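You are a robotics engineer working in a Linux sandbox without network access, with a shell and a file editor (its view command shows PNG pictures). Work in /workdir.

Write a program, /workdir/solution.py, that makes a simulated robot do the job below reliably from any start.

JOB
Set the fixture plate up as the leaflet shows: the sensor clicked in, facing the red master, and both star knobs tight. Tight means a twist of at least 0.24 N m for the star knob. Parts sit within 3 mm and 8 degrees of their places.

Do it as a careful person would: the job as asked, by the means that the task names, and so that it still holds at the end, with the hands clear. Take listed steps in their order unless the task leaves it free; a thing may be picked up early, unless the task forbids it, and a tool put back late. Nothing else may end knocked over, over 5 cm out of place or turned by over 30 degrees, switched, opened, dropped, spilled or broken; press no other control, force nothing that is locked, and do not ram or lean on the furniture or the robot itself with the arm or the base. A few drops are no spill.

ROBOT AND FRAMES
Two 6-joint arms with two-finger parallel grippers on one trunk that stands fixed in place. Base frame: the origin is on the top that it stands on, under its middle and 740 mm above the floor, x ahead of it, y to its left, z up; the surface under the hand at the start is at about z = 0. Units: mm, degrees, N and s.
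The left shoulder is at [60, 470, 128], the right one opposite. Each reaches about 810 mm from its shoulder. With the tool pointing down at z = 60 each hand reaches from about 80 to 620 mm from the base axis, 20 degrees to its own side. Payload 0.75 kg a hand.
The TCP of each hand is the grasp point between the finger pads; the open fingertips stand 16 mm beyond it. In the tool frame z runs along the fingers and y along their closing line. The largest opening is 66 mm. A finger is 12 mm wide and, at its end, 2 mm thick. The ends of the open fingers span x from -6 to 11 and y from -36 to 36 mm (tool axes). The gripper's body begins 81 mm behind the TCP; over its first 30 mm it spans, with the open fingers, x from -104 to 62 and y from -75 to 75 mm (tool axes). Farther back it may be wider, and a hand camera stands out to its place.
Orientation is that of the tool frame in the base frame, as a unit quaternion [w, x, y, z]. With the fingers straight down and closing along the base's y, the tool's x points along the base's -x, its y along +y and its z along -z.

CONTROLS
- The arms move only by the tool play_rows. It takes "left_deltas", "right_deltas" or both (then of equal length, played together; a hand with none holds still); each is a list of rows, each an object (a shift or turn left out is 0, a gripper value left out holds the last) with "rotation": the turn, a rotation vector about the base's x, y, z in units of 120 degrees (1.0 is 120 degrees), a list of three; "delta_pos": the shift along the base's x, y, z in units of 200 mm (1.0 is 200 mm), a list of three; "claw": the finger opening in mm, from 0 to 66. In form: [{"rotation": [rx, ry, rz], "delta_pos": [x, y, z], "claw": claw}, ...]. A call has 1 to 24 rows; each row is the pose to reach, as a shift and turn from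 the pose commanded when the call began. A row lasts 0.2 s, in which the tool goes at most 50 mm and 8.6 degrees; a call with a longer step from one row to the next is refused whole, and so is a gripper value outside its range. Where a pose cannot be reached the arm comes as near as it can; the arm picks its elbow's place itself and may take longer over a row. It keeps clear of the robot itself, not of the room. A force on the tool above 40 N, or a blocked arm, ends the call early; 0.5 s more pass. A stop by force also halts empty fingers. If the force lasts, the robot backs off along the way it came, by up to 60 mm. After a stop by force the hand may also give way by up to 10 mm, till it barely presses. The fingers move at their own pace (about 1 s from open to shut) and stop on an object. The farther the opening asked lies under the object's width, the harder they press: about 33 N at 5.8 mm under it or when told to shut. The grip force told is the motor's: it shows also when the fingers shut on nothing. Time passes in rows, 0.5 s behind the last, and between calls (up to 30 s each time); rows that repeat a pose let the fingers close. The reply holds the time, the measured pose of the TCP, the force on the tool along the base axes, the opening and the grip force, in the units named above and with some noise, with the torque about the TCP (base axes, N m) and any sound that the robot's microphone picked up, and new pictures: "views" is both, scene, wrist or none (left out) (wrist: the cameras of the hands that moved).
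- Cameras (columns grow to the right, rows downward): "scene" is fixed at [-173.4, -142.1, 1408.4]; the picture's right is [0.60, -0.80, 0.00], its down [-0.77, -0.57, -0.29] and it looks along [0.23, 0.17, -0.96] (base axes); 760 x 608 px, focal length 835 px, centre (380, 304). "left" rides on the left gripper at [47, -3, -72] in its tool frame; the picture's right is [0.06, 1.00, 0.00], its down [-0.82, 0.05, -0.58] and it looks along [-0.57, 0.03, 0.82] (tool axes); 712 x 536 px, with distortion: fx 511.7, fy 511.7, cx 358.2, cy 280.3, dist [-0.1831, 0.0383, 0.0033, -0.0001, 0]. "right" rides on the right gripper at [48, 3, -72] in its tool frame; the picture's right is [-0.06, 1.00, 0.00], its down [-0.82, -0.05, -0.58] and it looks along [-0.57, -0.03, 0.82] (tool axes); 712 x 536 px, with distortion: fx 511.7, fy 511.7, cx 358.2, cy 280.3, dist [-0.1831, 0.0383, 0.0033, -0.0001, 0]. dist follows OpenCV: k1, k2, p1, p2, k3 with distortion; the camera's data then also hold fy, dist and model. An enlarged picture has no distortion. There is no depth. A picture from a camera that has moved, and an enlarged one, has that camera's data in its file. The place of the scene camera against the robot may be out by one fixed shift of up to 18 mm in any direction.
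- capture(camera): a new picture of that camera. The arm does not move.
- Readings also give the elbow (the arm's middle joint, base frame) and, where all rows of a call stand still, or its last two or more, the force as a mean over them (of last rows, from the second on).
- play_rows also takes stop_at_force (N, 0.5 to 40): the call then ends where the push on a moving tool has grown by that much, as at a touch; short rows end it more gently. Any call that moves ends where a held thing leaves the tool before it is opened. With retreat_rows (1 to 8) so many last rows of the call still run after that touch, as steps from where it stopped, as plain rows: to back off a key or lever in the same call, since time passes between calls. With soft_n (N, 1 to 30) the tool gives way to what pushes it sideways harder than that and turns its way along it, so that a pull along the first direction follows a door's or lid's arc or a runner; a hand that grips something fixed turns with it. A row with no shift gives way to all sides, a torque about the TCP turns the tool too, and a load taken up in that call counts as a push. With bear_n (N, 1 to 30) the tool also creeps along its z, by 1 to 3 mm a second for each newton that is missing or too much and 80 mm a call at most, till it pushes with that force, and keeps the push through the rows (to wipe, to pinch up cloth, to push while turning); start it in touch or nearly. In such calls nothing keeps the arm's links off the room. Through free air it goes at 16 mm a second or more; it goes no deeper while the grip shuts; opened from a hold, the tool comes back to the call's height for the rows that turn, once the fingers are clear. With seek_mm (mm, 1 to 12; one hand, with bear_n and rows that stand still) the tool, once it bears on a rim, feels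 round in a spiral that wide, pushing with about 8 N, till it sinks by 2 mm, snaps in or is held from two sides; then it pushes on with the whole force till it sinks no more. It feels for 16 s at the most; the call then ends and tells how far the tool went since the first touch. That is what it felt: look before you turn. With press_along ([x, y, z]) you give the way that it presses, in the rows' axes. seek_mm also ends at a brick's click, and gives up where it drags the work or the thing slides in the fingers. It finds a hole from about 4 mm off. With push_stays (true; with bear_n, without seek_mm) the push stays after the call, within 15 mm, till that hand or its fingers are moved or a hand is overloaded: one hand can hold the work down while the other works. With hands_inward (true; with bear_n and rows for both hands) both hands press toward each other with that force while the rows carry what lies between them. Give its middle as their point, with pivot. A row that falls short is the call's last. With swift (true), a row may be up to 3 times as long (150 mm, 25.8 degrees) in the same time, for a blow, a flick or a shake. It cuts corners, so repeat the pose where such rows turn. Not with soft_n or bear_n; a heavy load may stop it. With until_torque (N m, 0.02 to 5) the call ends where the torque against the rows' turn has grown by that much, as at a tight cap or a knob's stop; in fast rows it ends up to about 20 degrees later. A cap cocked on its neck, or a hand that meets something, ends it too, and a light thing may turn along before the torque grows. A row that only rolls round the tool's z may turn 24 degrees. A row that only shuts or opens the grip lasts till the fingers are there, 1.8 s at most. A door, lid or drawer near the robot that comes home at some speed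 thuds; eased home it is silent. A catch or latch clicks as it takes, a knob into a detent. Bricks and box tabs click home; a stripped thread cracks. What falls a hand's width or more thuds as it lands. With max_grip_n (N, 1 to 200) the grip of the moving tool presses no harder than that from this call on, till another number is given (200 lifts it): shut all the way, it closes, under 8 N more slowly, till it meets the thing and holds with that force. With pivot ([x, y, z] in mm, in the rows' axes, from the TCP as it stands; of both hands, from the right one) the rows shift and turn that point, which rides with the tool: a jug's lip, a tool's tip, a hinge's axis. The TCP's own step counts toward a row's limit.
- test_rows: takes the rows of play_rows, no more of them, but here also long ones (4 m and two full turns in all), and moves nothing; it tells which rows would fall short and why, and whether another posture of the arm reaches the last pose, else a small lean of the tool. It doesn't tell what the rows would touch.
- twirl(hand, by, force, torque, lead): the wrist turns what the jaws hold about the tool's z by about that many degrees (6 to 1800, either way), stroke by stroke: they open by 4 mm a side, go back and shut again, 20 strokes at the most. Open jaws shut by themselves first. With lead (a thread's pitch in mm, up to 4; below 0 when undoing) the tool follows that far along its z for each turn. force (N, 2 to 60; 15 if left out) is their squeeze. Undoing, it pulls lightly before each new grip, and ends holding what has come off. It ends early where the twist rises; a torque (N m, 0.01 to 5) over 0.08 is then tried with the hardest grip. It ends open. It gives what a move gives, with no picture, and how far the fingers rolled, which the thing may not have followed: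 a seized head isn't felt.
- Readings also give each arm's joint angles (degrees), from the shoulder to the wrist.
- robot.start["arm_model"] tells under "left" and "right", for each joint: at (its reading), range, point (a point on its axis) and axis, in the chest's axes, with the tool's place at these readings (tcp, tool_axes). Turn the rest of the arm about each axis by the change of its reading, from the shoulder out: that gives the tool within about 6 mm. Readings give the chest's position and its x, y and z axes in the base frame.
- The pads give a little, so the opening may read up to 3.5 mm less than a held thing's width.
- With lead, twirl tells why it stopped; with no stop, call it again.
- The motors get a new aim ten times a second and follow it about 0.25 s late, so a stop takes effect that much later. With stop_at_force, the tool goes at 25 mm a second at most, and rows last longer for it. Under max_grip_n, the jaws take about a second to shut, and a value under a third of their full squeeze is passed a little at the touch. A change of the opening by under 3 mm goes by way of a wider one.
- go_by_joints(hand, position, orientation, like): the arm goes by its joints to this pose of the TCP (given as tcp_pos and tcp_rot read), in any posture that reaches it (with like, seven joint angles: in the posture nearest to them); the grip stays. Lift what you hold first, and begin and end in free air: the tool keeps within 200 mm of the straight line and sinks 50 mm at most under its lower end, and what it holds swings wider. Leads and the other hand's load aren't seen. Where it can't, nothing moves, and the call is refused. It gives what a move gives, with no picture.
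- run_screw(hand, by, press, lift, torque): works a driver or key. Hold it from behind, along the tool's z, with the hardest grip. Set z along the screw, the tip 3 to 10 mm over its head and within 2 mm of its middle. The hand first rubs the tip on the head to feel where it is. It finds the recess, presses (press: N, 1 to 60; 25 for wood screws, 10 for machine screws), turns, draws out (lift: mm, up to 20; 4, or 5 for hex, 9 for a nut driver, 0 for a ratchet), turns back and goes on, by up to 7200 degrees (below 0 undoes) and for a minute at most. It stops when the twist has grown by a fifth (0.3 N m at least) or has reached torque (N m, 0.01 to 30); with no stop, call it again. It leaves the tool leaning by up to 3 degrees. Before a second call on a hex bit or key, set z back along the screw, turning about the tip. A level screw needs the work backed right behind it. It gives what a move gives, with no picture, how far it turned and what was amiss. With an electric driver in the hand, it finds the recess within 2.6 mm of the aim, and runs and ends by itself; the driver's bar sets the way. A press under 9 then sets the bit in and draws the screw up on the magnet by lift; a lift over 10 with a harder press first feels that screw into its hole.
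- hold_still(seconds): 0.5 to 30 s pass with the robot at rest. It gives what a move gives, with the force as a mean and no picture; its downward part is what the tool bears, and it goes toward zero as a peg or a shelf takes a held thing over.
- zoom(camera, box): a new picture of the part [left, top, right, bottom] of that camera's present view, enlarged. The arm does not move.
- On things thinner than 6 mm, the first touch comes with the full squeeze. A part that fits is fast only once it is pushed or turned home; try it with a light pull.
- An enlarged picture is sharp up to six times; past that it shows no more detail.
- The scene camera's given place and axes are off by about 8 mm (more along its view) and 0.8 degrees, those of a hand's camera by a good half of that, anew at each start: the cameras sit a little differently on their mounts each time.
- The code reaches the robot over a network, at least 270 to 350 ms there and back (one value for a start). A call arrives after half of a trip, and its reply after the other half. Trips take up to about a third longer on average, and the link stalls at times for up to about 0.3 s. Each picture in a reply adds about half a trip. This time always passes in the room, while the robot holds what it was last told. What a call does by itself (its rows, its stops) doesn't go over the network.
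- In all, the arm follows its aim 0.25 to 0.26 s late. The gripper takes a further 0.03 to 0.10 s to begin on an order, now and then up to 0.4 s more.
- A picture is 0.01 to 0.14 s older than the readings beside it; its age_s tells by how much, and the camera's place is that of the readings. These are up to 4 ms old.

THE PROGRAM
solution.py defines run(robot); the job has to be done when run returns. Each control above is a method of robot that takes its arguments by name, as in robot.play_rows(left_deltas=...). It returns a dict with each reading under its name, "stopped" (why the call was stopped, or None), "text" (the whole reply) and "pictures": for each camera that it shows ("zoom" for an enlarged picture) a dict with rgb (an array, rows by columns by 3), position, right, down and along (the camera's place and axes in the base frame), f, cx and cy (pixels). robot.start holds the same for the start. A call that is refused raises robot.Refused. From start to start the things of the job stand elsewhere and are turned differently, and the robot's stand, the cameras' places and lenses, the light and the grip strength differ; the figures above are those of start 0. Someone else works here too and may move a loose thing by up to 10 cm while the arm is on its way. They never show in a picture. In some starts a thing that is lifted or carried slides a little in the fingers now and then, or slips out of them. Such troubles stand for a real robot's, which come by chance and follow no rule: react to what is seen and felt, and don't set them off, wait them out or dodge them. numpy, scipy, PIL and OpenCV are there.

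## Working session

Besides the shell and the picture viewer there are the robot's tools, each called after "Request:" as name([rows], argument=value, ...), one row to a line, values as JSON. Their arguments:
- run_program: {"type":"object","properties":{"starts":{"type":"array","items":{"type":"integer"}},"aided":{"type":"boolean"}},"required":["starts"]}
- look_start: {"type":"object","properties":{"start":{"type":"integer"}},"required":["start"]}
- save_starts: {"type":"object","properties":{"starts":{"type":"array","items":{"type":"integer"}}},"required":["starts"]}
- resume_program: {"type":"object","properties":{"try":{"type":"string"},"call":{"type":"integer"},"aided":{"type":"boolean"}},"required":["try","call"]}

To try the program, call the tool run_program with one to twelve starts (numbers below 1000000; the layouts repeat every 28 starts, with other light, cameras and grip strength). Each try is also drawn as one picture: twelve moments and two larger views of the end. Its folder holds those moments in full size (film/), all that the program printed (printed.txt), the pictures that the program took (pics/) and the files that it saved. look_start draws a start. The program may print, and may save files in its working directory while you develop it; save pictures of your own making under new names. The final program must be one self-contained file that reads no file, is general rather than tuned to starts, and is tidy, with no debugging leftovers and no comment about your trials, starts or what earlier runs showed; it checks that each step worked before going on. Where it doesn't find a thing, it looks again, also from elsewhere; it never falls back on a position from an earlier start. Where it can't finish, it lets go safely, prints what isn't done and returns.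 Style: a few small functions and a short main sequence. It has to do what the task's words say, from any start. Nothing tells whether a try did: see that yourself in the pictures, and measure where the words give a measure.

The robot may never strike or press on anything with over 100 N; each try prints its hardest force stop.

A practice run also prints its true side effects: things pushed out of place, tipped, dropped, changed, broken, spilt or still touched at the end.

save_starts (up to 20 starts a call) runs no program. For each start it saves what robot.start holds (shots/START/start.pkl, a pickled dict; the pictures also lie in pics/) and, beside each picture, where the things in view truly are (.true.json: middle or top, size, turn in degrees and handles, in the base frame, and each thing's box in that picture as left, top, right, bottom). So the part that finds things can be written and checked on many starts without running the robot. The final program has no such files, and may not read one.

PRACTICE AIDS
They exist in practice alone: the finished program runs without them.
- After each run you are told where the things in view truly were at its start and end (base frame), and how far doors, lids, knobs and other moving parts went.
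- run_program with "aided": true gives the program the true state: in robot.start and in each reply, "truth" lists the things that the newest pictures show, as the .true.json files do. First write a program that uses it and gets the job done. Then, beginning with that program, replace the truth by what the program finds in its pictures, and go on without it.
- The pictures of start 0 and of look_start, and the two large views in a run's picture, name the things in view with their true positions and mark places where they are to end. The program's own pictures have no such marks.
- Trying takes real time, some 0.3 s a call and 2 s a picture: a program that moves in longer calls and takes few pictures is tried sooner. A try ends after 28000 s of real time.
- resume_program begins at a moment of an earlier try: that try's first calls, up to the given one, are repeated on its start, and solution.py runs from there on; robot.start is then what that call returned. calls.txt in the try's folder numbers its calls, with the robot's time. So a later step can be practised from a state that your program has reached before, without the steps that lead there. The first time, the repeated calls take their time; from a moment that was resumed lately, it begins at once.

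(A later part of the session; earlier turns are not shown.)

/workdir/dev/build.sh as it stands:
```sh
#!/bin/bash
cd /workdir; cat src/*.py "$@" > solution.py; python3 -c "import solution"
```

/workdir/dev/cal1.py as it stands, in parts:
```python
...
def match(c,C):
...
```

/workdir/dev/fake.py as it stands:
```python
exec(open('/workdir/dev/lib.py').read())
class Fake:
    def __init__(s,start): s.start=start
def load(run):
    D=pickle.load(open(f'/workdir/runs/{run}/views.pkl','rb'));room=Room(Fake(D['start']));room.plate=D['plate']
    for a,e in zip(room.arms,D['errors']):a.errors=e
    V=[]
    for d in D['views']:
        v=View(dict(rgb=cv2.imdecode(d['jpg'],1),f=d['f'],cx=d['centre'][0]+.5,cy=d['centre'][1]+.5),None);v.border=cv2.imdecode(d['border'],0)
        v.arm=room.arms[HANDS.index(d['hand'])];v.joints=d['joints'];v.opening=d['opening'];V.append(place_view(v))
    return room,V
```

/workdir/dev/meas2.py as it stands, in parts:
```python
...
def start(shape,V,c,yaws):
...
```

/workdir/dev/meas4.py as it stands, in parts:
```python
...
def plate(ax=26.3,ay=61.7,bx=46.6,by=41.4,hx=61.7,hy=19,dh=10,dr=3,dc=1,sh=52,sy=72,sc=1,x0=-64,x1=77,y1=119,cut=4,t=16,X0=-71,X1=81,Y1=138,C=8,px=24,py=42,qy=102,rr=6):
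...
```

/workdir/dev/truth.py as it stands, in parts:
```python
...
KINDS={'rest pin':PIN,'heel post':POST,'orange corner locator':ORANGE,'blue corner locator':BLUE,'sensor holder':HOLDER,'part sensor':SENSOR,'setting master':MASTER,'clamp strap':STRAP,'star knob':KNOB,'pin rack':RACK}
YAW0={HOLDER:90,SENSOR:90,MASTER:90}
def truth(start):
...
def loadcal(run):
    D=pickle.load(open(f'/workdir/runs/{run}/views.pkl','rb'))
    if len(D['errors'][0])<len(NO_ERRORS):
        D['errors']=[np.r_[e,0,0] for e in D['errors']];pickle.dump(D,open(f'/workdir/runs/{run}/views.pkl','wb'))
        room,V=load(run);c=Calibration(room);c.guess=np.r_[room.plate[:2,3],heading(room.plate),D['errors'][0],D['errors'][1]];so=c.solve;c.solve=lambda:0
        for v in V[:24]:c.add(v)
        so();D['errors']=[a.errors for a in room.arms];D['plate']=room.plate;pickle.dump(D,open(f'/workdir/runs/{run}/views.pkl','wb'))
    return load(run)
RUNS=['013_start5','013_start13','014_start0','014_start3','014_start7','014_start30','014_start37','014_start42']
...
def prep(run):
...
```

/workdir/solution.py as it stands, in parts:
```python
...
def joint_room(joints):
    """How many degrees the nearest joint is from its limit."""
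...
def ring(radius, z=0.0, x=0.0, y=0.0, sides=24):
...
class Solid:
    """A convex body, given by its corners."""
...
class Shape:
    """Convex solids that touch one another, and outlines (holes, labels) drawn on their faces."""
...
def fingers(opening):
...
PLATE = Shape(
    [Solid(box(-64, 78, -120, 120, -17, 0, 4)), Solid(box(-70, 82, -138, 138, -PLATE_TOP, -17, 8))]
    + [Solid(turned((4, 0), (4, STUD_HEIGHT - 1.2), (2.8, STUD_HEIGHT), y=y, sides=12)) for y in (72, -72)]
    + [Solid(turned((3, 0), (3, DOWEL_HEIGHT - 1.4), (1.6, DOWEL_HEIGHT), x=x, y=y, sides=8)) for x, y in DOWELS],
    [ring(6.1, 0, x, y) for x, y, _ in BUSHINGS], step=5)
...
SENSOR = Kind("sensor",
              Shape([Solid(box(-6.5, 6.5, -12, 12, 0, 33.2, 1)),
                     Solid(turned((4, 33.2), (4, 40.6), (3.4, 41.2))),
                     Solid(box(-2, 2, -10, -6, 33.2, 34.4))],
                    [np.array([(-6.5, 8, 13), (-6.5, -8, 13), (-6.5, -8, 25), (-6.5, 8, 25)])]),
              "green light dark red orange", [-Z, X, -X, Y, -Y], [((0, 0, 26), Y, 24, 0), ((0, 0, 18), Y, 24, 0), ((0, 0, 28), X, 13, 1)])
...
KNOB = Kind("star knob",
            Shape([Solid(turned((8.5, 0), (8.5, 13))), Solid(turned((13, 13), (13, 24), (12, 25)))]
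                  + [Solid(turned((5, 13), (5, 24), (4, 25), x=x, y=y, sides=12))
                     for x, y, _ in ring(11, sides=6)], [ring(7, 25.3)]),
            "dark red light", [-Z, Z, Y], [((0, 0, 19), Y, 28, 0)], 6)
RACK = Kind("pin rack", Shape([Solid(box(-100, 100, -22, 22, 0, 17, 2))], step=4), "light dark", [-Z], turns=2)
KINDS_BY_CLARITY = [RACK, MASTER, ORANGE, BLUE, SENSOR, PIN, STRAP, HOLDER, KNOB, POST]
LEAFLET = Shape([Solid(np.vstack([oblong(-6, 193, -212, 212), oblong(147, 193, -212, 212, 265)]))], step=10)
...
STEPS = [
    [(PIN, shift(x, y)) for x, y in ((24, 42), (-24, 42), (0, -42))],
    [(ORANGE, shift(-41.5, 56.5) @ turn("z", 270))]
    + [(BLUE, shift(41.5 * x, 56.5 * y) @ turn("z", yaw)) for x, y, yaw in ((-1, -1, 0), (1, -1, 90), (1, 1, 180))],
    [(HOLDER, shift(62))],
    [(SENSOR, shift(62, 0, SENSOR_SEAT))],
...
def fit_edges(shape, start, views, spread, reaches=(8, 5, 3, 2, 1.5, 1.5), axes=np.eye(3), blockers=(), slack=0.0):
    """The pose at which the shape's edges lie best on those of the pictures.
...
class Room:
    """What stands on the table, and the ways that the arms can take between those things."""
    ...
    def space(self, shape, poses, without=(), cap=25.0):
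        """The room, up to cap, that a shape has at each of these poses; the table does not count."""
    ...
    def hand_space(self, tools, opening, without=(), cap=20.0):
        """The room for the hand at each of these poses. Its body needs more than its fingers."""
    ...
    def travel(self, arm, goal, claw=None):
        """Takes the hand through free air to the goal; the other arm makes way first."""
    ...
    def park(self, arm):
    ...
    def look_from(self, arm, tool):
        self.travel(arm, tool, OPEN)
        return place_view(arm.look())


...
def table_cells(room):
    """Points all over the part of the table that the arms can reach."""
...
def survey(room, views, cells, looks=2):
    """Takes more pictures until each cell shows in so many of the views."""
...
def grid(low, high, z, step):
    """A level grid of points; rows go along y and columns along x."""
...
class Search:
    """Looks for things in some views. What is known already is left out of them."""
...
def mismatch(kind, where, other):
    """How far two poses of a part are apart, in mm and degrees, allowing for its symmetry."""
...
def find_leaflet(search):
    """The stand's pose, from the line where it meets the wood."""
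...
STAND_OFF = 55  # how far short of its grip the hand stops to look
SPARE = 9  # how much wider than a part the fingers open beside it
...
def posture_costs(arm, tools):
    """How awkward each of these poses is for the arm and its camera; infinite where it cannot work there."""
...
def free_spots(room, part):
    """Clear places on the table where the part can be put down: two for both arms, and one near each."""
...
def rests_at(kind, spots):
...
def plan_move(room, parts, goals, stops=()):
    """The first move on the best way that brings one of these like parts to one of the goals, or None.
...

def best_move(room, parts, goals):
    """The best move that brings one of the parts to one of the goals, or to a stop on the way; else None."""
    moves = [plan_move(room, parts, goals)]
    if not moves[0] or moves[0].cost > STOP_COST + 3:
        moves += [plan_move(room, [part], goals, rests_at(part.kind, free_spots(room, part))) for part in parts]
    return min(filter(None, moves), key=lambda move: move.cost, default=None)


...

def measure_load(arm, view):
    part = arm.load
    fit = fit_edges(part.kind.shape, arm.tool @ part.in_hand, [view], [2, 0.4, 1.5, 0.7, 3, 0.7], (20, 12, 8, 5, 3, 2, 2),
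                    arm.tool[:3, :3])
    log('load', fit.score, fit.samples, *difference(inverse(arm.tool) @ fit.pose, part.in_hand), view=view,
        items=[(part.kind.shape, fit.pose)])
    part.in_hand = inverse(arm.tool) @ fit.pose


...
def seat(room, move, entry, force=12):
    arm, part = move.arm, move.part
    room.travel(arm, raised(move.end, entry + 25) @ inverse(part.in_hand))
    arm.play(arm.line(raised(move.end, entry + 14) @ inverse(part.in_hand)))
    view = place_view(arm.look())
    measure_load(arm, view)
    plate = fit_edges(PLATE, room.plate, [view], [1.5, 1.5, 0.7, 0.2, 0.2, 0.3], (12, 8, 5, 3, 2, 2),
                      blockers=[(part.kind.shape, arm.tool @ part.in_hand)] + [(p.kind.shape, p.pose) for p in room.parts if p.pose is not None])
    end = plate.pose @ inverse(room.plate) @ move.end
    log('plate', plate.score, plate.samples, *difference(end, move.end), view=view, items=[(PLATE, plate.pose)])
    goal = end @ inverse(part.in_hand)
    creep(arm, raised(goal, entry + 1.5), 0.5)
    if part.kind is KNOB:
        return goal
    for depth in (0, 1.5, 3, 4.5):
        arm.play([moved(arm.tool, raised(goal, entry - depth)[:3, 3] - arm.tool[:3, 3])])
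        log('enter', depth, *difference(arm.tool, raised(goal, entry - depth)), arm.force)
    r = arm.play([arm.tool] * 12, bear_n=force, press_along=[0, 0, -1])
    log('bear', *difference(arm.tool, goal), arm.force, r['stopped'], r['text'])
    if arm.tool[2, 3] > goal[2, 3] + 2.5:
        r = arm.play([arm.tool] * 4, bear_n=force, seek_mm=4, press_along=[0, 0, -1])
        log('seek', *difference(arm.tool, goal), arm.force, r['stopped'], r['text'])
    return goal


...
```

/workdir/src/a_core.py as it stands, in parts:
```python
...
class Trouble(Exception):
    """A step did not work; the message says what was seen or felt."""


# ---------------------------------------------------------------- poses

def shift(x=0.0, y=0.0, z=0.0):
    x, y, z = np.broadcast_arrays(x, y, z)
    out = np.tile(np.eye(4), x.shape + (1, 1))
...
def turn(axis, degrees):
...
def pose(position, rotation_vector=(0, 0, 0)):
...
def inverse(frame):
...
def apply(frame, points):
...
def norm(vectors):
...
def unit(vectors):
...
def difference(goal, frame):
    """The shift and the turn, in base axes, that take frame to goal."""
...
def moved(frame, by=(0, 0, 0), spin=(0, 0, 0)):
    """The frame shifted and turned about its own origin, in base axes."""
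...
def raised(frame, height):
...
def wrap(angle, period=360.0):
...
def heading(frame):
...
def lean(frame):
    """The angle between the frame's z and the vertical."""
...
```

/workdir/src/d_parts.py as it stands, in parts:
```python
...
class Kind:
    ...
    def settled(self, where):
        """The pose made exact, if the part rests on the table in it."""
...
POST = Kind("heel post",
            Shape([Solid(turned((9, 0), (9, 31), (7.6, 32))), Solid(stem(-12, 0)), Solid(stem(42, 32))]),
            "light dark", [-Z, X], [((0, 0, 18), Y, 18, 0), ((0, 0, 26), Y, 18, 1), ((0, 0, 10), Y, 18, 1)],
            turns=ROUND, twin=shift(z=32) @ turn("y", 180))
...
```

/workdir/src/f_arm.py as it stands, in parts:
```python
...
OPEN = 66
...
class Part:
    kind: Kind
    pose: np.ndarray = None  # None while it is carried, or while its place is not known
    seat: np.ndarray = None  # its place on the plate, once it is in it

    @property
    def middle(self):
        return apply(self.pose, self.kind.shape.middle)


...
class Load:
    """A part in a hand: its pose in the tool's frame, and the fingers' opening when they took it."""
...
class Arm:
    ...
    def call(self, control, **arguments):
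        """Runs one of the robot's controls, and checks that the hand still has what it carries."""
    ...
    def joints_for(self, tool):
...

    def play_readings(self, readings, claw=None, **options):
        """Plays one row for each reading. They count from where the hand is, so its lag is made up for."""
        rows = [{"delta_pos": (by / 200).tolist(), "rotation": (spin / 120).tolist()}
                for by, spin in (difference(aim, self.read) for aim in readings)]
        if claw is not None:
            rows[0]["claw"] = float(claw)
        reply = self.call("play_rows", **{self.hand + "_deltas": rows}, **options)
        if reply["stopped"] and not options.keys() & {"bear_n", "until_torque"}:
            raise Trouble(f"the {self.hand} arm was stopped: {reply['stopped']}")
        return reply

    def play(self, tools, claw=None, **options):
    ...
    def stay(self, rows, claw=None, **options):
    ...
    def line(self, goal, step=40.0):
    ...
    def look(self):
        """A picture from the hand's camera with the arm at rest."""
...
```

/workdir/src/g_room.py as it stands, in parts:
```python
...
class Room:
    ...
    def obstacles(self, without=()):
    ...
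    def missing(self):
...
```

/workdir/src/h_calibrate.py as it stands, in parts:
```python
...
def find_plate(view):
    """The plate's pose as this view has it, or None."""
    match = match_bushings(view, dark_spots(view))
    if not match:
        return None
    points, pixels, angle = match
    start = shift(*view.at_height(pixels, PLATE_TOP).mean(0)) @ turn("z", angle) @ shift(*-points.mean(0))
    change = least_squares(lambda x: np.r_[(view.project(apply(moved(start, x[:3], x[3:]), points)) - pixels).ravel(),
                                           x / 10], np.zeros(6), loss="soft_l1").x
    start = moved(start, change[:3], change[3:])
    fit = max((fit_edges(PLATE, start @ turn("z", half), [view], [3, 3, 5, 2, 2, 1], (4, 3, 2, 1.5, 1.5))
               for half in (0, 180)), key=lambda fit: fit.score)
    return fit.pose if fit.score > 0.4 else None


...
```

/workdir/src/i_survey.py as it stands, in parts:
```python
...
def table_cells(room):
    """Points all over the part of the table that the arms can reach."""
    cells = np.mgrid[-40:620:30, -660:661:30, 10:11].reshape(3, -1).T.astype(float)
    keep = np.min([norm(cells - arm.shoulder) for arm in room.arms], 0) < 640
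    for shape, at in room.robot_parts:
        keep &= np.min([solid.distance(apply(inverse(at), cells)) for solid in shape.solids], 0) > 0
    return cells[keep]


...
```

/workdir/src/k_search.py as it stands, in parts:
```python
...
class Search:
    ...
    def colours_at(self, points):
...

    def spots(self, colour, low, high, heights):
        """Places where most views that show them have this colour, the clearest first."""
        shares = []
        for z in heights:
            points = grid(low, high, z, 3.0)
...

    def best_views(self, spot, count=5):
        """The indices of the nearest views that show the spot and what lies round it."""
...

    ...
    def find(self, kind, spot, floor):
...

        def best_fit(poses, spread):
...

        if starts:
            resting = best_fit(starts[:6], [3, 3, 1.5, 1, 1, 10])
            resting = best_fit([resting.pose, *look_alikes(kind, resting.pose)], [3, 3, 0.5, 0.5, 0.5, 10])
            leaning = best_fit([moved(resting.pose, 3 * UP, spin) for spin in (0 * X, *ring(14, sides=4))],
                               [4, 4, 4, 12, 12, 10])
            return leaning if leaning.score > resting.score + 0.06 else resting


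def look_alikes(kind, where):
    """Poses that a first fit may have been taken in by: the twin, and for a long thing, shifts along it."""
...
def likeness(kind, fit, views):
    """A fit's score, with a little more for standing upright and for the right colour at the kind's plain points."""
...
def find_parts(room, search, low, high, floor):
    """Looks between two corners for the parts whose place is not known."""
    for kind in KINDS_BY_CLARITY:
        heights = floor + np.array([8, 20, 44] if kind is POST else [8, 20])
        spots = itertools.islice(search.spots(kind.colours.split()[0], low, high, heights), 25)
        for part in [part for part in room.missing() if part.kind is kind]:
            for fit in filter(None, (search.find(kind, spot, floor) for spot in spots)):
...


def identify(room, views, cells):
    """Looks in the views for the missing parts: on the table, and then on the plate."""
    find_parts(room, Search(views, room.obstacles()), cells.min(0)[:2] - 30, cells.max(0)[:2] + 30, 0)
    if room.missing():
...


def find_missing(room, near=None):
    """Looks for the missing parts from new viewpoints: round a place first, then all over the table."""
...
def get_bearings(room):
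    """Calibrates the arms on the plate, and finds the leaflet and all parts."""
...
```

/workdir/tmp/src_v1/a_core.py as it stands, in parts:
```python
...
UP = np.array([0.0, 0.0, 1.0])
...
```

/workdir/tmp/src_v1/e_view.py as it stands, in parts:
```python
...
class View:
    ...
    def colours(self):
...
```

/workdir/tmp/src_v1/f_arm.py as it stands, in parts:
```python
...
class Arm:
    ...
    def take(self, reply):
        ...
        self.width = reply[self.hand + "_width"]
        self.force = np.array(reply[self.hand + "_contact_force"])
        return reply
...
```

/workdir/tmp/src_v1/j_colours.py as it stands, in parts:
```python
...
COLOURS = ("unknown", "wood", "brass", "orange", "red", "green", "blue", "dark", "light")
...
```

```bash
cd /workdir; export OMP_NUM_THREADS=1 OPENBLAS_NUM_THREADS=1; cat > src/m_zclose.py <<'E'


# ---------------------------------------------------------------- measuring from close by

CLOSE_UP = (20, 12, 8, 5, 3, 2, 2)  # pixels within which edges are sought, round by round
SURE = 0.43  # the score from which a fit is believed


def fit_close(shape, start, strays, view, spread, **options):
    """Fits a shape in a close view, and from the stray poses as well unless that is clearly right."""
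    fits = [fit_edges(shape, start, [view], spread, CLOSE_UP, **options)]
    if fits[0].score < 0.6:
        fits += [fit_edges(shape, stray, [view], spread, CLOSE_UP, **options) for stray in strays]
    return max(fits, key=lambda fit: fit.score + 0.04 * (fit is fits[0]))


def sight(room, move):
    """Measures the part that is to be taken. It has to lie about as the move was planned for."""
    part, kind, view = move.part, move.part.kind, move.arm.look()
    spread = [3, 3, 3, 6, 6, 6] if kind.settled(part.pose) is part.pose else [3, 3, 1, 1, 1, 4]
    near = room.near(part.pose, [part])
    fit = fit_close(kind.shape, part.pose, [moved(part.pose, by) for by in ring(6, sides=6)], view, spread,
                    blockers=near)
    for where in look_alikes(kind, fit.pose):
        other = fit_edges(kind.shape, where, [view], spread, CLOSE_UP, blockers=near)
        if likeness(kind, other, [view]) > likeness(kind, fit, [view]) + 0.03:
            fit = other
    if fit.score < SURE:
        part.pose = None
        raise Trouble(f"the {kind.name} is not seen where it was")
    part.pose = fit.pose
    if np.greater(mismatch(kind, fit.pose, move.start), (9, 10)).any():
        part.pose = kind.settled(fit.pose)
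        raise Trouble(f"the {kind.name} lies otherwise than it seemed")


def measure_load(arm, view):
    """Measures how the part sits between the fingers; it may have slid or swung there."""
    load, axes = arm.load, arm.tool[:3, :3]
    strays = [arm.tool @ shift(x, 0, z) @ turn("y", swing) @ load.in_hand
              for x, z, swing in itertools.product((-4, 0, 4), (0, 4, 8), (-15, 0, 15))]
    fit = fit_close(load.part.kind.shape, arm.tool @ load.in_hand, strays, view, [2, 0.4, 1.5, 0.7, 3, 0.7], axes=axes)
    if fit.score < SURE - 0.1:
        raise Trouble(f"the {load.part.kind.name} does not sit in the fingers as it was taken")
    load.in_hand = inverse(arm.tool) @ fit.pose


@functools.lru_cache(maxsize=2)
def assembly(seated):
    """The plate with these parts on it, as one shape."""
    solids = [Solid(apply(part.seat, solid.corners)) for part in seated for solid in part.kind.shape.solids]
    marks = [apply(part.seat, mark) for part in seated for mark in part.kind.shape.marks]
    return Shape(PLATE.solids + solids, PLATE.marks + marks, step=3)


def plate_in(room, view):
    """The plate's pose as this close view has it, which makes up for what is left of the arm's errors."""
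    seated, arm = tuple(part for part in room.parts if part.seat is not None), view.arm
    hiding = [(shape, at) for shape, at in room.near(room.plate, seated) if shape is not PLATE]
    if arm.load:
        hiding.append((arm.load.part.kind.shape, arm.tool @ arm.load.in_hand))
    fit = fit_close(assembly(seated), room.plate, [moved(room.plate, by) for by in ring(4, sides=4)], view,
                    [1.5, 1.5, 0.7, 0.2, 0.2, 0.3], blockers=hiding)
    return fit.pose if fit.score > 0.3 else room.plate


def is_in_place(kind, where, place):
    return np.less(mismatch(kind, where, place), (2.8, 6)).all()


def check_seated(room, move):
    """Looks whether the part that was let go sits in its seat."""
    part, kind, view = move.part, move.part.kind, move.arm.look()
    slip = plate_in(room, view) @ inverse(room.plate)
    place = slip @ move.end
    fit = fit_close(kind.shape, place, [raised(place, 5), raised(place, 10)], view, [1.5, 1.5, 3, 2, 2, 2],
                    blockers=room.near(move.end, [part]))
    if fit.score < SURE or not is_in_place(kind, fit.pose, place):
        part.pose = None
        raise Trouble(f"the {kind.name} is not seen in its seat")


def check_step(room):
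    """Looks over the plate. A part that no longer shows in its seat counts as missing."""
    views = survey(room, [], apply(room.plate, grid((-60, -110), (70, 110), 15, 20).reshape(-1, 3)), 2)
    for part in room.parts:
        if part.seat is not None and not part.fast and views:
            fit = fit_edges(part.kind.shape, part.pose, views, [1, 1, 1, 1, 1, 1], (4, 3, 2, 1.5),
                            blockers=room.near(part.pose, [part]), slack=1.0)
            if fit.samples > 80 and fit.score < 0.25:
                part.pose = part.seat = None
                assembly.cache_clear()
                raise Trouble(f"a {part.kind.name} is no longer seen in its seat")
E
cat > src/n_handle.py <<'E'


# ---------------------------------------------------------------- handling parts

DOWN = [0, 0, -1]
KNOB_TWIST = 0.35  # N m
THREAD_PITCH = 1.25


def creep(arm, goal, tolerance=0.7):
    """Brings the tool to a goal nearby in ever shorter steps, as the joints stick and slip."""
    way = arm.tool[:3, 3] - goal[:3, 3]
    for left in (24, 12, 6, 3, 1.5, 0, 0, 0, 0):
        if left < 0.7 * norm(way):
            aim = moved(goal, unit(way) * left)
            if left < 3 and norm(difference(goal, arm.tool)[1]) < 1.2:
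                aim[:3, :3] = arm.tool[:3, :3]
            arm.play(arm.line(aim, 12))
            if not left and norm(difference(goal, arm.tool)[0]) < tolerance:
                return


def widest(room, part, tool, width):
    """How far the fingers open beside a part: well clear of it, if the things round it allow."""
    for opening in np.minimum(width + SPARE + np.array([12, 8, 4]), OPEN):
        if room.space(fingers(round(opening)), tool[None], [part], 4)[0] > 3.5:
            return opening
    return min(width + SPARE, OPEN)


def back_off(arm, tool):
    """Draws the open fingers back along themselves, starting from the given pose."""
    arm.play(tool @ shift(z=-np.array([0, 6, 15, 27, 40, STAND_OFF])))


def take(room, move):
    """Picks the part up."""
    arm, part = move.arm, move.part
    part.pose, tool = move.start, move.start @ move.hold
    opening = widest(room, part, tool, move.width)
    room.travel(arm, tool @ shift(z=-STAND_OFF), opening)
    sight(room, move)
    arm.play(arm.line(part.pose @ move.hold @ shift(z=-30)))
    sight(room, move)
    tool = part.pose @ move.hold
    creep(arm, tool)
    arm.stay(7, 0)
    if not -3.5 < arm.width - move.width < 2:
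        width = arm.width
        arm.stay(3, opening)
        back_off(arm, tool)
        raise Trouble(f"the fingers shut to {width} mm on the {part.kind.name}")
    off = apply(inverse(arm.tool), tool[:3, 3]) * [1, 0, 1]
    arm.load, part.pose = Load(part, shift(*off) @ inverse(move.hold), arm.width), None
    arm.play(arm.line(raised(arm.tool, 38), 12))


def line_up(room, move):
    """Brings the load over its end and measures both. Gives the tool's pose with the load at its end."""
    arm, load, height = move.arm, move.arm.load, move.part.kind.entry * move.final + 14
    arm.play(arm.line(raised(move.end, height) @ inverse(load.in_hand)))
    view = arm.look()
    measure_load(arm, view)
    slip = plate_in(room, view) @ inverse(room.plate) if move.final else np.eye(4)
    tool = move.end @ inverse(load.in_hand)
    if joint_room(arm.joints_for(tool)) < -1 or room.hand_space(tool[None], load.width)[0] < -2.5:
        raise Trouble(f"the {load.part.kind.name} has slid too far in the fingers")
    return slip @ tool


def let_go(room, arm):
    tool, load = arm.tool, arm.load
    load.part.pose, arm.load = load.part.kind.settled(tool @ load.in_hand), None
    arm.stay(3, widest(room, load.part, tool, load.width + 1))
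    back_off(arm, tool)


def put_down(room, move):
    creep(move.arm, line_up(room, move))
    let_go(room, move.arm)


def press_home(arm, goal):
    """Presses the load into its seat, feeling for the way in if it bears on a rim. Tells whether it got there."""
    part = arm.load.part
    for force, seek in ((12, {}), (12, {"seek_mm": 4}), (20, {"seek_mm": 2}), (26, {})):
        reply = arm.stay(4 if seek else 12, bear_n=force, press_along=DOWN, **seek)
        short = arm.tool[2, 3] - goal[2, 3]
        part.fast = part.kind is SENSOR and "snap" in reply["text"]
        if part.fast or (part.kind is not SENSOR and short < 3):
            return True
        if seek and short > part.kind.entry - 3:
            break
    return False


def insert(room, move):
    arm, part = move.arm, move.part
    for _ in range(3):
        goal = line_up(room, move)
        creep(arm, raised(goal, part.kind.entry + 1.5), 0.5)
        if press_home(arm, goal):
            let_go(room, arm)
            if not part.fast:
                check_seated(room, move)
            return
        arm.play(arm.line(raised(arm.tool, goal[2, 3] + part.kind.entry + 10 - arm.tool[2, 3]), 5))
    raise Trouble(f"the {part.kind.name} does not go in")


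def screw_on(room, move):
    arm, part = move.arm, move.part
    goal = line_up(room, move)
    creep(arm, raised(goal, KNOB.entry + 1.5), 0.5)
    arm.stay(6, bear_n=4, press_along=DOWN)
    arm.play(arm.tool @ turn("z", np.arange(15, 160 - arm.joints[5], 15)), bear_n=4, press_along=DOWN)
    arm.look()
    part.pose, arm.load = move.end, None
    for _ in range(5):
        reply = arm.call("twirl", hand=arm.hand, by=720, lead=THREAD_PITCH, torque=KNOB_TWIST)
        arm.look()
        if reply["stopped"]:
            break
    part.fast = True
    back_off(arm, arm.tool)


def carry_out(room, move):
    """Takes the part, and brings it to its seat or to its stop on the way."""
    arm, part = move.arm, move.part
    screwing = move.final and part.kind is KNOB
    if screwing:
        ends = move.end @ turn("z", np.arange(0, 360, 5))
        move.end = ends[np.abs(arm.joints_for(ends @ move.hold)[:, 5] + 145).argmin()]
    take(room, move)
    room.travel(arm, raised(move.end, part.kind.entry * move.final + 25) @ inverse(arm.load.in_hand))
    (screw_on if screwing else insert if move.final else put_down)(room, move)


def put_aside(room, arm):
    """Puts the load down on a free spot, in the rest that suits the way it is held."""
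    part, hold = arm.load.part, inverse(arm.load.in_hand)
    ends = (np.array(rests_at(part.kind, free_spots(room, part)))[:, None] @ part.kind.symmetries).reshape(-1, 4, 4)
    costs = posture_costs(arm, ends @ hold) + np.where(apply(ends @ hold, fingers(0).corners)[..., 2].min(1) > -1, 0, 99)
    for end in ends[costs.argsort()[:40]]:
        if room.hand_space((end @ hold)[None], arm.load.width + SPARE)[0] > 0:
            room.travel(arm, raised(end, 30) @ hold)
            creep(arm, raised(end, 3) @ hold)
            arm.stay(5, bear_n=2, press_along=DOWN)
            return let_go(room, arm)
    raise Trouble(f"there is no room to put the {part.kind.name} down")
E
cat > src/o_main.py <<'E'


# ---------------------------------------------------------------- the job

MOST_TROUBLES = 30


def open_seats(room, step):
    return [(kind, seat) for kind, seat in step if not any(part.seat is seat for part in room.parts)]


def loose_parts(room, kind):
    return [part for part in room.parts if part.kind is kind and part.seat is None and part.pose is not None]


def make_room(room, parts):
    """A move that takes a loose neighbour away from one of these parts, or None."""
    others = [other for other in room.parts
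              if other.seat is None and other.pose is not None and other.kind is not RACK and other not in parts]
    for distance, other in sorted(((min(norm(other.middle - part.middle) for part in parts), other)
                                   for other in others), key=lambda pair: pair[0]):
        if distance < 130:
            spots = [spot for spot in free_spots(room, other) if all(norm(spot - part.middle) > 130 for part in parts)]
            move = plan_move(room, [other], rests_at(other.kind, spots)) if spots else None
            if move:
                move.final = False
                return move
    return None


def fill_a_seat(room, seats):
    """Brings a part to one of these seats, or a stage nearer to it."""
    kind = seats[0][0]
    seats = [seat for other, seat in seats if other is kind]
    if not loose_parts(room, kind):
        find_missing(room)
    parts = loose_parts(room, kind)
    if not parts:
        raise Impossible(f"a {kind.name} was not found")
    for part, seat in itertools.product(parts, seats):
        if kind not in (SENSOR, KNOB) and is_in_place(kind, part.pose, room.plate @ seat):
            part.pose, part.seat = room.plate @ seat, seat
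            return
    move = best_move(room, parts, [room.plate @ seat for seat in seats]) or make_room(room, parts)
    if not move:
        raise Impossible(f"no arm can bring a {kind.name} to its seat")
    carry_out(room, move)
    if move.final:
        seat = min(seats, key=lambda seat: mismatch(kind, room.plate @ seat, move.end)[0])
        move.part.pose, move.part.seat = room.plate @ seat, seat


def recover(room):
    """Frees the hands after a trouble, and looks for what has gone missing."""
    for arm in room.arms:
        if arm.load:
            put_aside(room, arm)
    if room.working:
        tool = room.working.tool
        find_missing(room, tool[:3, 3] + STAND_OFF * tool[:3, 2])


def set_up(room):
    """Takes the leaflet's steps in their order, and checks each before the next."""
    troubles, checked, troubled = 0, 0, False
    while troubles < MOST_TROUBLES:
        done = next((i for i, step in enumerate(STEPS) if open_seats(room, step)), len(STEPS))
        try:
            if troubled:
                recover(room)
                troubled = False
            elif done > checked:
                check_step(room)
                checked = done
            elif done < len(STEPS):
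                checked = done
                fill_a_seat(room, open_seats(room, STEPS[done]))
            else:
                return
        except Trouble as trouble:
            print(f"Step {min(done + 1, len(STEPS))}: {trouble}.")
            troubles, troubled = troubles + 1, True
    raise Impossible("too much has gone wrong")


def clear_hands(room):
    for arm in sorted(room.arms, key=lambda arm: arm is not room.working):
        try:
            if arm.load:
                put_aside(room, arm)
            room.park(arm)
        except Trouble as trouble:
            print(f"Clearing the hands: {trouble}.")


def run(robot):
    room = Room(robot)
    try:
        get_bearings(room)
        set_up(room)
    except (Trouble, Impossible) as reason:
        print(f"Stopped: {reason}.")
    clear_hands(room)
    left = [kind.name for step in STEPS for kind, _ in open_seats(room, step)]
    print("Not done: " + ", ".join(left) + "." if left else "The fixture is set up.")
E
python3 - <<'E'
p='src/a_core.py';s=open(p).read()
s=s.replace('''seen or felt."""

''','''seen or felt."""


class Impossible(Exception):
    """The job cannot go on; the message says why."""

''',1);open(p,'w').write(s)
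p='src/f_arm.py';s=open(p).read()
s=s.replace('''once it is in it
''','''once it is in it
    fast: bool = False  # whether it has clicked in, or is screwed tight
''',1);open(p,'w').write(s)
p='src/h_calibrate.py';s=open(p).read()
open(p,'w').write(s)
E
cat > dev/trace.py <<'E'

import pickle,time,re,traceback,sys
np.set_printoptions(precision=1,suppress=True,linewidth=200)
class T_: log=None;n=0;ctx=[];room=None;clock=0;calls=0;goal=None;views=[]
def _f(a):
    if isinstance(a,np.ndarray):return '['+' '.join(f'{x:.1f}' for x in a.ravel())+']'
    if isinstance(a,float):return f'{a:.2f}'
    if isinstance(a,str) and '\n' in a:return ' | '.join(l for l in a.split('\n') if not re.match(r'(left_|right_|chest|clock|(left|right) joints allow)',l))
    return str(a)
def save_view(view,items=()):
    T_.n+=1;cv2.imwrite(f'v{T_.n:03d}.png',np.ascontiguousarray(view.rgb[...,::-1]))
    pickle.dump(dict(pose=view.pose,f=view.f,centre=view.centre,blind=cv2.imencode('.png',view.blind)[1],wood=view.arm.wood,tool=view.arm.tool,opening=view.opening,
        items=[(next((k.name for k in KINDS_BY_CLARITY if k.shape is sh),'plate'),T) for sh,T in items]),open(f'v{T_.n:03d}.pkl','wb'))
    return T_.n
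def log(*a,view=None,items=()):
    if T_.log is None:T_.log=open('log.txt','w')
    s=' '.join(map(_f,a))
    if view is not None:s+=f' #{save_view(view,items)}'
    print(s,file=T_.log,flush=True)
def wrapf(name,before=None,after=None,owner=None):
    f=getattr(owner,name) if owner else globals()[name]
    def g(*a,**k):
        T_.ctx.append(name)
        try:
            if before:before(*a,**k)
            r=f(*a,**k)
            if after:after(r,*a,**k)
            return r
        finally:T_.ctx.pop()
    setattr(owner,name,g) if owner else globals().__setitem__(name,g)
def state(room):
    seats=[s for st in STEPS for k,s in st]
    return dict(plate=room.plate,errors=[a.errors for a in room.arms],wood=[a.wood for a in room.arms],joints=[a.joints for a in room.arms],leaf=next((at for sh,at in room.fixed if sh is LEAFLET),None),
        parts=[(p.kind.name,p.pose,None if p.seat is None else next(i for i,s in enumerate(seats) if s is p.seat)) for p in room.parts])
def dump(room,views,name):
    pickle.dump(dict(state(room),start=dict(room.arms[0].robot.start),
      views=[dict(jpg=cv2.imencode('.png',v.rgb)[1],hand=v.arm.hand,joints=v.joints,opening=v.opening,f=v.f,centre=v.centre,border=cv2.imencode('.png',v.border)[1]) for v in views]),open(name,'wb'))
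def _call(r,arm,control,**k):
    T_.clock=r.get('clock',0);T_.calls+=1;force=np.array(r[arm.hand+'_contact_force']);c=T_.ctx[-2] if len(T_.ctx)>1 else ''
    opts={a:b for a,b in k.items() if not a.endswith('deltas') and a not in('press_along','views','hand')}
    rel=difference(arm.tool,T_.goal) if T_.goal is not None else ()
    if opts or r['stopped'] or 'heard' in r['text']:log(' ',control,opts,*rel,'F',force,'w',arm.width,'q6',arm.joints[5],r['stopped'],r['text'])
wrapf('call',after=_call,owner=Arm)
def _pr(r,arm,readings,*a,**k):
    if not k:
        by,spin=difference(arm.read,readings[-1])
        if norm(by)>14 or norm(spin)>6:log('  short',by,spin,arm.joints,r['text'])
wrapf('play_readings',after=_pr,owner=Arm)
def _fc(r,shape,start,strays,view,*a,**k):
    c=T_.ctx[-2];at=T_.goal if c=='plate_in' and T_.goal is not None else start@shift(*shape.middle)
    log(' ',c,r.score,r.samples,*difference(r.pose@inverse(start)@at,at),view=view,items=[(shape,r.pose)])
wrapf('fit_close',after=_fc)
def _fe(r,shape,start,views,*a,**k):
    c=T_.ctx[-2] if len(T_.ctx)>1 else ''
    if c=='sight':log('   alike',r.score)
    if c=='check_step':T_.chk.append(f'{r.score:.2f}/{r.samples}')
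wrapf('fit_edges',after=_fe)
def _cs(*a):T_.chk=[]
wrapf('check_step',before=_cs,after=lambda r,*a:log('check',*T_.chk))
for n in('sight','measure_load','plate_in','check_seated'):wrapf(n)
def _co(room,m):
    T_.goal=None;log('==',round(T_.clock),m.part.kind.name,m.arm.hand,'final' if m.final else 'STOP',m.cost,m.start[:3,3],round(lean(m.start)),'>',m.end[:3,3],round(lean(m.end)),'tilt',round(180-lean(m.start@m.hold)),round(180-lean(m.end@m.hold)),'w',m.width)
wrapf('carry_out',before=_co)
def _lu(r,*a):T_.goal=r
def _lu0(room,m):T_.goal=m.end@m.hold
wrapf('line_up',before=_lu0,after=_lu)
wrapf('creep',after=lambda r,arm,goal,*a:log('  creep',*difference(arm.tool,goal)))
wrapf('take',after=lambda r,room,m:log('  took',m.arm.width,m.arm.load.width))
wrapf('look',after=lambda v,arm:log('  look',view=v) if len(T_.ctx)>1 and T_.ctx[-2]=='screw_on' else 0,owner=Arm)
wrapf('screw_on');wrapf('put_aside',before=lambda *a:log('put_aside'))
T_.ni=0;T_.ns=0
def _id0(room,views,cells):
    T_.ni+=1;T_.miss=room.missing();T_.t=time.process_time();dump(room,views,'views.pkl' if T_.ni==1 else f'views{T_.ni}.pkl')
def _id(r,room,views,cells):
    log('identify',T_.ni,round(T_.clock),len(views),'views',round(time.process_time()-T_.t),'s',*[p.kind.name.split()[-1]+(' NONE' if p.pose is None else f'{_f(p.middle)}{lean(p.pose):.0f}') for p in T_.miss])
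wrapf('identify',before=_id0,after=_id)
def _bm(room,*a):
    T_.ns+=1;pickle.dump(state(room),open(f's{T_.ns:02d}.pkl','wb'))
wrapf('best_move',before=_bm)
_print=print
def print(*a,**k):
    if 'file' not in k:log('!!',round(T_.clock),*a)
    _print(*a,**k)
_run=run
def run(robot):
    t=time.time()
    try:_run(robot)
    except Exception:log(traceback.format_exc().replace('\n','\r'));raise
    finally:log('end',round(T_.clock),'s sim',T_.calls,'calls',round(time.time()-t),'s real',round(time.process_time()),'cpu')
E
sed -i 's/place_view(arm.look())/arm.look()/' src/*.py; dev/build.sh dev/trace.py; python3 -m pyflakes solution.py 2>&1 | head
cat > dev/t_find.py <<'E'
exec(open('dev/truth.py').read())
for run in [RUNS[int(i)] if i.isdigit() and len(i)<2 else i for i in sys.argv[1:]]:
    room,V=prep(run);t=time.time();T=truth(int(run.split('start')[1]))
    room.fixed=[(PLATE,room.plate),(LEAFLET,find_leaflet(Search(V,room.robot_parts+[(PLATE,room.plate)])))]
    identify(room,V,table_cells(room));print(run,'missing',[p.kind.name for p in room.missing()],round(time.time()-t))
    for p in room.parts:
        ts=[t for t in T if KINDS.get(t['name']) is p.kind]
        if p.pose is None or not ts:continue
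        t=min(ts,key=lambda t:norm(p.middle-t['centre']));yaw=wrap(heading(p.pose)-YAW0.get(p.kind,0)-t['yaw'],360/p.kind.turns)
        if norm(p.middle-t['centre'])<40 and (abs(lean(p.pose)-t['tilt'])>2 or abs(yaw)>8 and p.kind.turns<20 or abs(p.middle[2]-t['centre'][2])>2 or t['tilt']>3):print('  ',p.kind.name,(p.middle-t['centre']).round(),'yaw',round(yaw),'lean',round(lean(p.pose)),t['tilt'])
    pickle.dump([(p.kind.name,p.pose) for p in room.parts],open(f'runs/{run}/parts.pkl','wb'))
E
(timeout 550 python3 dev/t_find.py 0 1 2 3 > tmp/p1.txt 2>&1 & timeout 550 python3 dev/t_find.py 4 5 6 7 > tmp/p2.txt 2>&1; wait); cat tmp/p1.txt tmp/p2.txt
```

```text
python3.13: No module named pyflakes
013_start5 missing ['heel post'] 72
   heel post [-1.  4. -1.] yaw -3 lean 110 71
013_start13 missing ['heel post'] 65
   sensor [-2. -3. -0.] yaw 0 lean 90 90
   heel post [-2. -3.  0.] yaw 1 lean 90 90
   star knob [-2. -3. -0.] yaw -1 lean 0 3
014_start0 missing [] 56
014_start3 missing [] 57
   heel post [ 1.  6. -1.] yaw -2 lean 101 78
014_start7 missing [] 45
   rest pin [-2.  5.  0.] yaw -5 lean 180 180
014_start30 missing [] 46
014_start37 missing [] 44
014_start42 missing [] 49
   rest pin [ 2. -1.  0.] yaw -6 lean 180 180
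```

```bash
cd /workdir; export OMP_NUM_THREADS=1 OPENBLAS_NUM_THREADS=1; cat > tmp/a.py <<'E'
exec(open('dev/truth.py').read())
NAME={k.name:k for k in KINDS_BY_CLARITY}
run=RUNS[int(sys.argv[1])];room,V=prep(run);T=truth(int(run.split('start')[1]))
print([(t['centre'],t['tilt']) for t in T if t['name']=='heel post'])
room.fixed=[(PLATE,room.plate),(LEAFLET,find_leaflet(Search(V,room.robot_parts+[(PLATE,room.plate)])))]
for p,(n,w) in zip(room.parts,pickle.load(open(f'runs/{run}/parts.pkl','rb'))):p.pose=w if p.kind is not POST else None
f0=Search.find
def f(s,kind,spot,floor):
    t=time.time();r=f0(s,kind,spot,floor);print(spot,r and (apply(r.pose,kind.shape.middle),round(lean(r.pose)),round(r.score,2),r.samples),round(time.time()-t,1));return r
Search.find=f
c=table_cells(room);find_parts(room,Search(V,room.obstacles()),c.min(0)[:2]-30,c.max(0)[:2]+30,0)
E
(python3 tmp/a.py 0 2>&1 | head -9 > tmp/p1.txt & python3 tmp/a.py 1 2>&1 | head -9 > tmp/p2.txt; wait); cat tmp/p1.txt tmp/p2.txt
```

```text
[([222.0, 71.0, 13.0], 71), ([282.0, 286.0, 27.0], 0)]
[464. 678.  20.] (array([468.99, 693.06,   8.75]), 90, np.float64(0.13), 516) 1.1
[482. 678.  20.] (array([468.99, 693.06,   8.75]), 90, np.float64(0.13), 516) 1.1
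[500. 678.  20.] (array([478.34, 693.1 ,   8.76]), 90, np.float64(0.13), 519) 1.0
[452. 690.   8.] (array([468.99, 693.06,   8.75]), 90, np.float64(0.13), 516) 1.1
[512. 690.   8.] (array([490.88, 688.46,   8.15]), 90, np.float64(0.15), 522) 1.0
[515. 672.  44.] (array([494.24, 688.39,   8.24]), 90, np.float64(0.14), 520) 1.1
[437. 681.   8.] (array([457.78, 693.98,   8.91]), 90, np.float64(0.11), 512) 1.0
[191. 690.   8.] (array([206.43, 692.85,   6.57]), 90, np.float64(0.12), 635) 1.4
[([197.0, -52.0, 9.0], 90), ([64.0, 58.0, 27.0], 0)]
[197. 690.   8.] (array([187.37, 685.18,   9.32]), 90, np.float64(0.14), 712) 1.5
[215. 690.   8.] (array([197.73, 684.13,  11.78]), 90, np.float64(0.14), 729) 1.3
[233. 690.   8.] (array([208.28, 685.13,   9.74]), 90, np.float64(0.14), 733) 1.2
[251. 690.   8.] (array([225.35, 685.14,   9.73]), 90, np.float64(0.14), 741) 1.3
[269. 690.   8.] (array([248.87, 685.16,   9.8 ]), 90, np.float64(0.14), 743) 1.3
[179. 690.   8.] (array([157.78, 684.75,  10.3 ]), 90, np.float64(0.16), 667) 1.4
[287. 687.   8.] (array([279.19, 685.15,  10.01]), 90, np.float64(0.15), 677) 1.2
[164. 684.   8.] (array([143.27, 684.88,   9.9 ]), 90, np.float64(0.15), 642) 1.4
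```

```bash
cd /workdir; export OMP_NUM_THREADS=1 OPENBLAS_NUM_THREADS=1; python3 - <<'E'
p='src/k_search.py';s=open(p).read()
a=s.index('    def spots(');b=s.index('    def best_views')
s=s[:a]+'''    def spots(self, kind, low, high, floor):
        """Places where most views have the kind's main colour; those that stand out most come first."""
        colour, shares = COLOURS.index(kind.colours.split()[0]), []
        heights = floor + np.array([8, 20, 44] if kind is POST else [8, 20])
        for z in heights:
            points = grid(low, high, z, 3.0)
            seen = self.colours_at(points)
            shares.append((seen == colour).sum(0) / ((seen > 0).sum(0) + 0.3))
        share = np.max(shares, 0)
        share = cv2.GaussianBlur(share, (0, 0), 1.2) - 0.7 * cv2.GaussianBlur(share, (0, 0), kind.shape.radius / 2)
        while share.max() > 0.22:
            at = np.unravel_index(share.argmax(), share.shape)
            spot = np.r_[points[at][:2], heights[np.array(shares)[:, at[0], at[1]].argmax()]]
            share[norm(points - points[at]) < 16] = 0
            if (self.colours_at(spot + ring(3, sides=6)) == colour).any():
                yield spot

'''+s[b:]
s=s.replace('''        heights = floor + np.array([8, 20, 44] if kind is POST else [8, 20])
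        spots = itertools.islice(search.spots(kind.colours.split()[0], low, high, heights), 25)
''','''        spots = itertools.islice(search.spots(kind, low, high, floor), 25)
''').replace("cells.min(0)[:2] - 30, cells.max(0)[:2] + 30, 0)","cells.min(0)[:2] - 15, cells.max(0)[:2] + 15, 0)")
s=s.replace('''        if starts:
            resting = best_fit(starts[:6], [3, 3, 1.5, 1, 1, 10])
            resting = best_fit([resting.pose, *look_alikes(kind, resting.pose)], [3, 3, 0.5, 0.5, 0.5, 10])
            leaning = best_fit([moved(resting.pose, 3 * UP, spin) for spin in (0 * X, *ring(14, sides=4))],
                               [4, 4, 4, 12, 12, 10])
            return leaning if leaning.score > resting.score + 0.06 else resting
''','''        if not starts:
            return None
        resting = best_fit(starts[:6], [3, 3, 1.5, 1, 1, 10])
        resting = best_fit([resting.pose, *look_alikes(kind, resting.pose)], [3, 3, 0.5, 0.5, 0.5, 10])
        if not 0.17 < resting.score < 0.7:
            return resting
        leaning = best_fit([moved(resting.pose, 3 * UP, spin) for spin in (0 * X, *ring(14, sides=4))],
                           [4, 4, 4, 12, 12, 10])
        leaning = best_fit([leaning.pose, *look_alikes(kind, leaning.pose)], [4, 4, 4, 12, 12, 10])
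        return leaning if leaning.score > resting.score + 0.06 else resting
''')
open(p,'w').write(s)
p='src/i_survey.py';s=open(p).read()
s=s.replace("-660:661:30","-630:631:30")
open(p,'w').write(s)
E
(timeout 550 python3 dev/t_find.py 0 1 2 3 > tmp/p1.txt 2>&1 & timeout 550 python3 dev/t_find.py 4 5 6 7 > tmp/p2.txt 2>&1; wait); cat tmp/p1.txt tmp/p2.txt
cat > tmp/a.py <<'E'
exec(open('dev/truth.py').read())
P=np.array([t['centre'] for s in range(20) for t in truth(s) if t['name'] in KINDS]);print(P.min(0),P.max(0))
for c in ((60,470),(60,-470),(0,0)):
    d=norm(P[:,:2]-c);print(c,np.sort(d)[:8].round(),P[d.argsort()[:4],:2].tolist())
d=np.minimum(norm(P[:,:2]-(60,470)),norm(P[:,:2]-(60,-470)));print(np.sort(d)[-8:].round())
E
python3 tmp/a.py
```

```text
013_start5 missing [] 49
   heel post [-1.  4. -1.] yaw -3 lean 110 71
013_start13 missing [] 47
   sensor [-2. -3. -0.] yaw 0 lean 90 90
   heel post [-2. -3.  0.] yaw 1 lean 90 90
   star knob [-2. -3. -0.] yaw -1 lean 0 3
014_start0 missing [] 44
014_start3 missing [] 48
   heel post [ 1.  6. -1.] yaw -2 lean 101 78
014_start7 missing [] 45
   rest pin [-2.  5.  0.] yaw -5 lean 180 180
014_start30 missing [] 46
014_start37 missing [] 41
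014_start42 missing [] 41
   rest pin [ 2. -1.  0.] yaw -6 lean 180 180
[  -5. -563.    6.] [559. 586.  27.]
(60, 470) [120. 128. 133. 134. 145. 146. 146. 161.] [[109.0, 360.0], [128.0, 362.0], [192.0, 488.0], [82.0, 338.0]]
(60, -470) [153. 156. 157. 159. 160. 162. 170. 177.] [[182.0, -563.0], [129.0, -330.0], [175.0, -363.0], [213.0, -512.0]]
(0, 0) [ 82.  86.  91.  94.  97. 110. 111. 114.] [[76.0, -30.0], [64.0, 58.0], [90.0, 12.0], [93.0, -15.0]]
[570. 579. 581. 584. 585. 588. 588. 613.]
```

```bash
cd /workdir; export OMP_NUM_THREADS=1 OPENBLAS_NUM_THREADS=1; cat > dev/t_plan.py <<'E'
exec(open('dev/truth.py').read())
def planned(run):
    room,V=prep(run);room.fixed=[(PLATE,room.plate),(LEAFLET,find_leaflet(Search(V,[])))];L=pickle.load(open(f'runs/{run}/parts.pkl','rb'))
    for p,(n,w) in zip(room.parts,L):p.pose=w
    return room
def fake(room,m):
    out.append(f"{m.part.kind.name.split()[-1][:4]}{m.arm.hand[0].upper()}{m.cost:.0f}({180-lean(m.start@m.hold):.0f},{180-lean(m.end@m.hold):.0f})"+('' if m.final else f'>{m.end[0,3]:.0f},{m.end[1,3]:.0f}'));m.part.pose=m.end
carry_out=fake
if __name__=='__main__':
  for run in [RUNS[int(i)] if len(i)<2 else i for i in sys.argv[1:]]:
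    room=planned(run);t=time.time();out=[]
    for step in STEPS:
        for n in range(12):
            seats=open_seats(room,step)
            if not seats:break
            try:fill_a_seat(room,seats)
            except Impossible:
                k,s=seats[0];out.append(k.name[:6]+' NONE');p=loose_parts(room,k)[0];p.pose,p.seat=room.plate@s,s
    print(run,room.plate[:2,3].round(),round(time.time()-t),' '.join(out),flush=True)
E
(timeout 570 python3 dev/t_plan.py 0 1 2 3 > tmp/p1.txt 2>&1 & timeout 570 python3 dev/t_plan.py 4 5 6 7 > tmp/p2.txt 2>&1; wait); cat tmp/p1.txt tmp/p2.txt; dev/build.sh dev/trace.py
```

```text
013_start5 [300. -96.] 29 pinR2(0,0) pinL3(8,8) pinL4(8,8) locaL1(0,0) locaR1(0,0) locaL3(15,15) locaR6(15,15) holdL10(15,15)>120,0 holdR1(0,0) sensR7(15,15) postL0(0,0) postR19(12,8)>154,64 postR11(37,52) mastR0(0,0) straR1(0,0) straR2(0,0) knobR0(0,0) knobR0(0,0)
013_start13 [ 298. -102.] 40 pinR2(0,0) pinL3(8,8) pinL5(8,8) locaL1(0,0) locaL4(15,15) locaL7(30,30) locaL12(22,22)>125,5 locaR1(0,0) holdL5(30,30) sensR15(37,52) postL1(8,8) postL19(0,0)>105,0 postR11(37,52) mastR0(0,0) straR1(0,0) straR3(8,8) knobR0(0,0) knobR2(0,0)
014_start0 [307.  -4.] 23 pinR2(0,0) pinL3(0,0) pinL3(0,0) locaL1(0,0) locaL1(0,0) locaL2(8,8) locaR2(8,8) holdL3(8,8) sensL2(8,8) postR0(0,0) postL0(0,0) mastR0(0,0) straR1(0,0) straR3(15,15) knobR0(0,0) knobR6(0,0)>110,-0 knobL0(0,0)
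014_start3 [304.  58.] 24 pinR2(0,0) pinL3(0,0) pinL4(15,15) locaL1(0,0) locaL1(0,0) locaL1(0,0) locaL3(15,15) holdL10(15,15)>120,0 holdL1(0,0) sensL2(0,0) postL0(0,0) postL19(4,8)>191,11 postR11(37,52) mastR1(15,15) straR1(0,0) straR6(30,30) knobR0(0,0) knobR6(0,0)>110,-0 knobL0(0,0)
014_start7 [301.   6.] 23 pinL3(0,0) pinL3(0,0) pinL41(37,53)>400,190 pinL18(37,52) locaL1(0,0) locaL1(0,0) locaL1(0,0) locaL3(15,15) holdL1(0,0) sensL3(8,8) postL0(0,0) postL2(22,22) mastR0(0,0) straL1(0,0) straR1(0,0) knobR0(0,0) knobR6(0,0)>110,-0 knobL0(0,0)
014_start30 [297.   3.] 24 pinR2(0,0) pinL3(0,0) pinL3(0,0) orange NONE locaR1(0,0) locaL1(0,0) locaL3(15,15) holdL2(0,0) sensR3(8,8) postL0(0,0) postL2(22,22) mastR0(8,8) straR1(0,0) straR3(15,15) knobR0(0,0) knobL0(0,0)
014_start37 [296.   0.] 16 pinL3(0,0) pinL3(8,8) pinL4(15,15) locaL1(0,0) locaL1(0,0) locaL2(0,0) locaL4(15,15) holdR3(0,0) sensL2(8,8) postR0(0,0) postL0(0,0) mastR0(0,0) straR1(0,0) straR3(15,15) knobR0(0,0) knobR6(0,0)>110,-0 knobL0(0,0)
014_start42 [300.  -1.] 26 pinL3(0,0) pinL3(8,8) pinL47(0,0)>90,20 pinR38(38,53)>340,-320 pinR16(37,52) locaL1(0,0) locaL1(0,0) locaL1(0,0) locaL4(15,15) holdL2(8,8) sensL2(8,8) postR0(0,0) postL0(0,0) mastR0(0,0) straR1(0,0) straR3(15,15) knobR0(0,0) knobR6(0,0)>110,-0 knobL0(0,0)
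```

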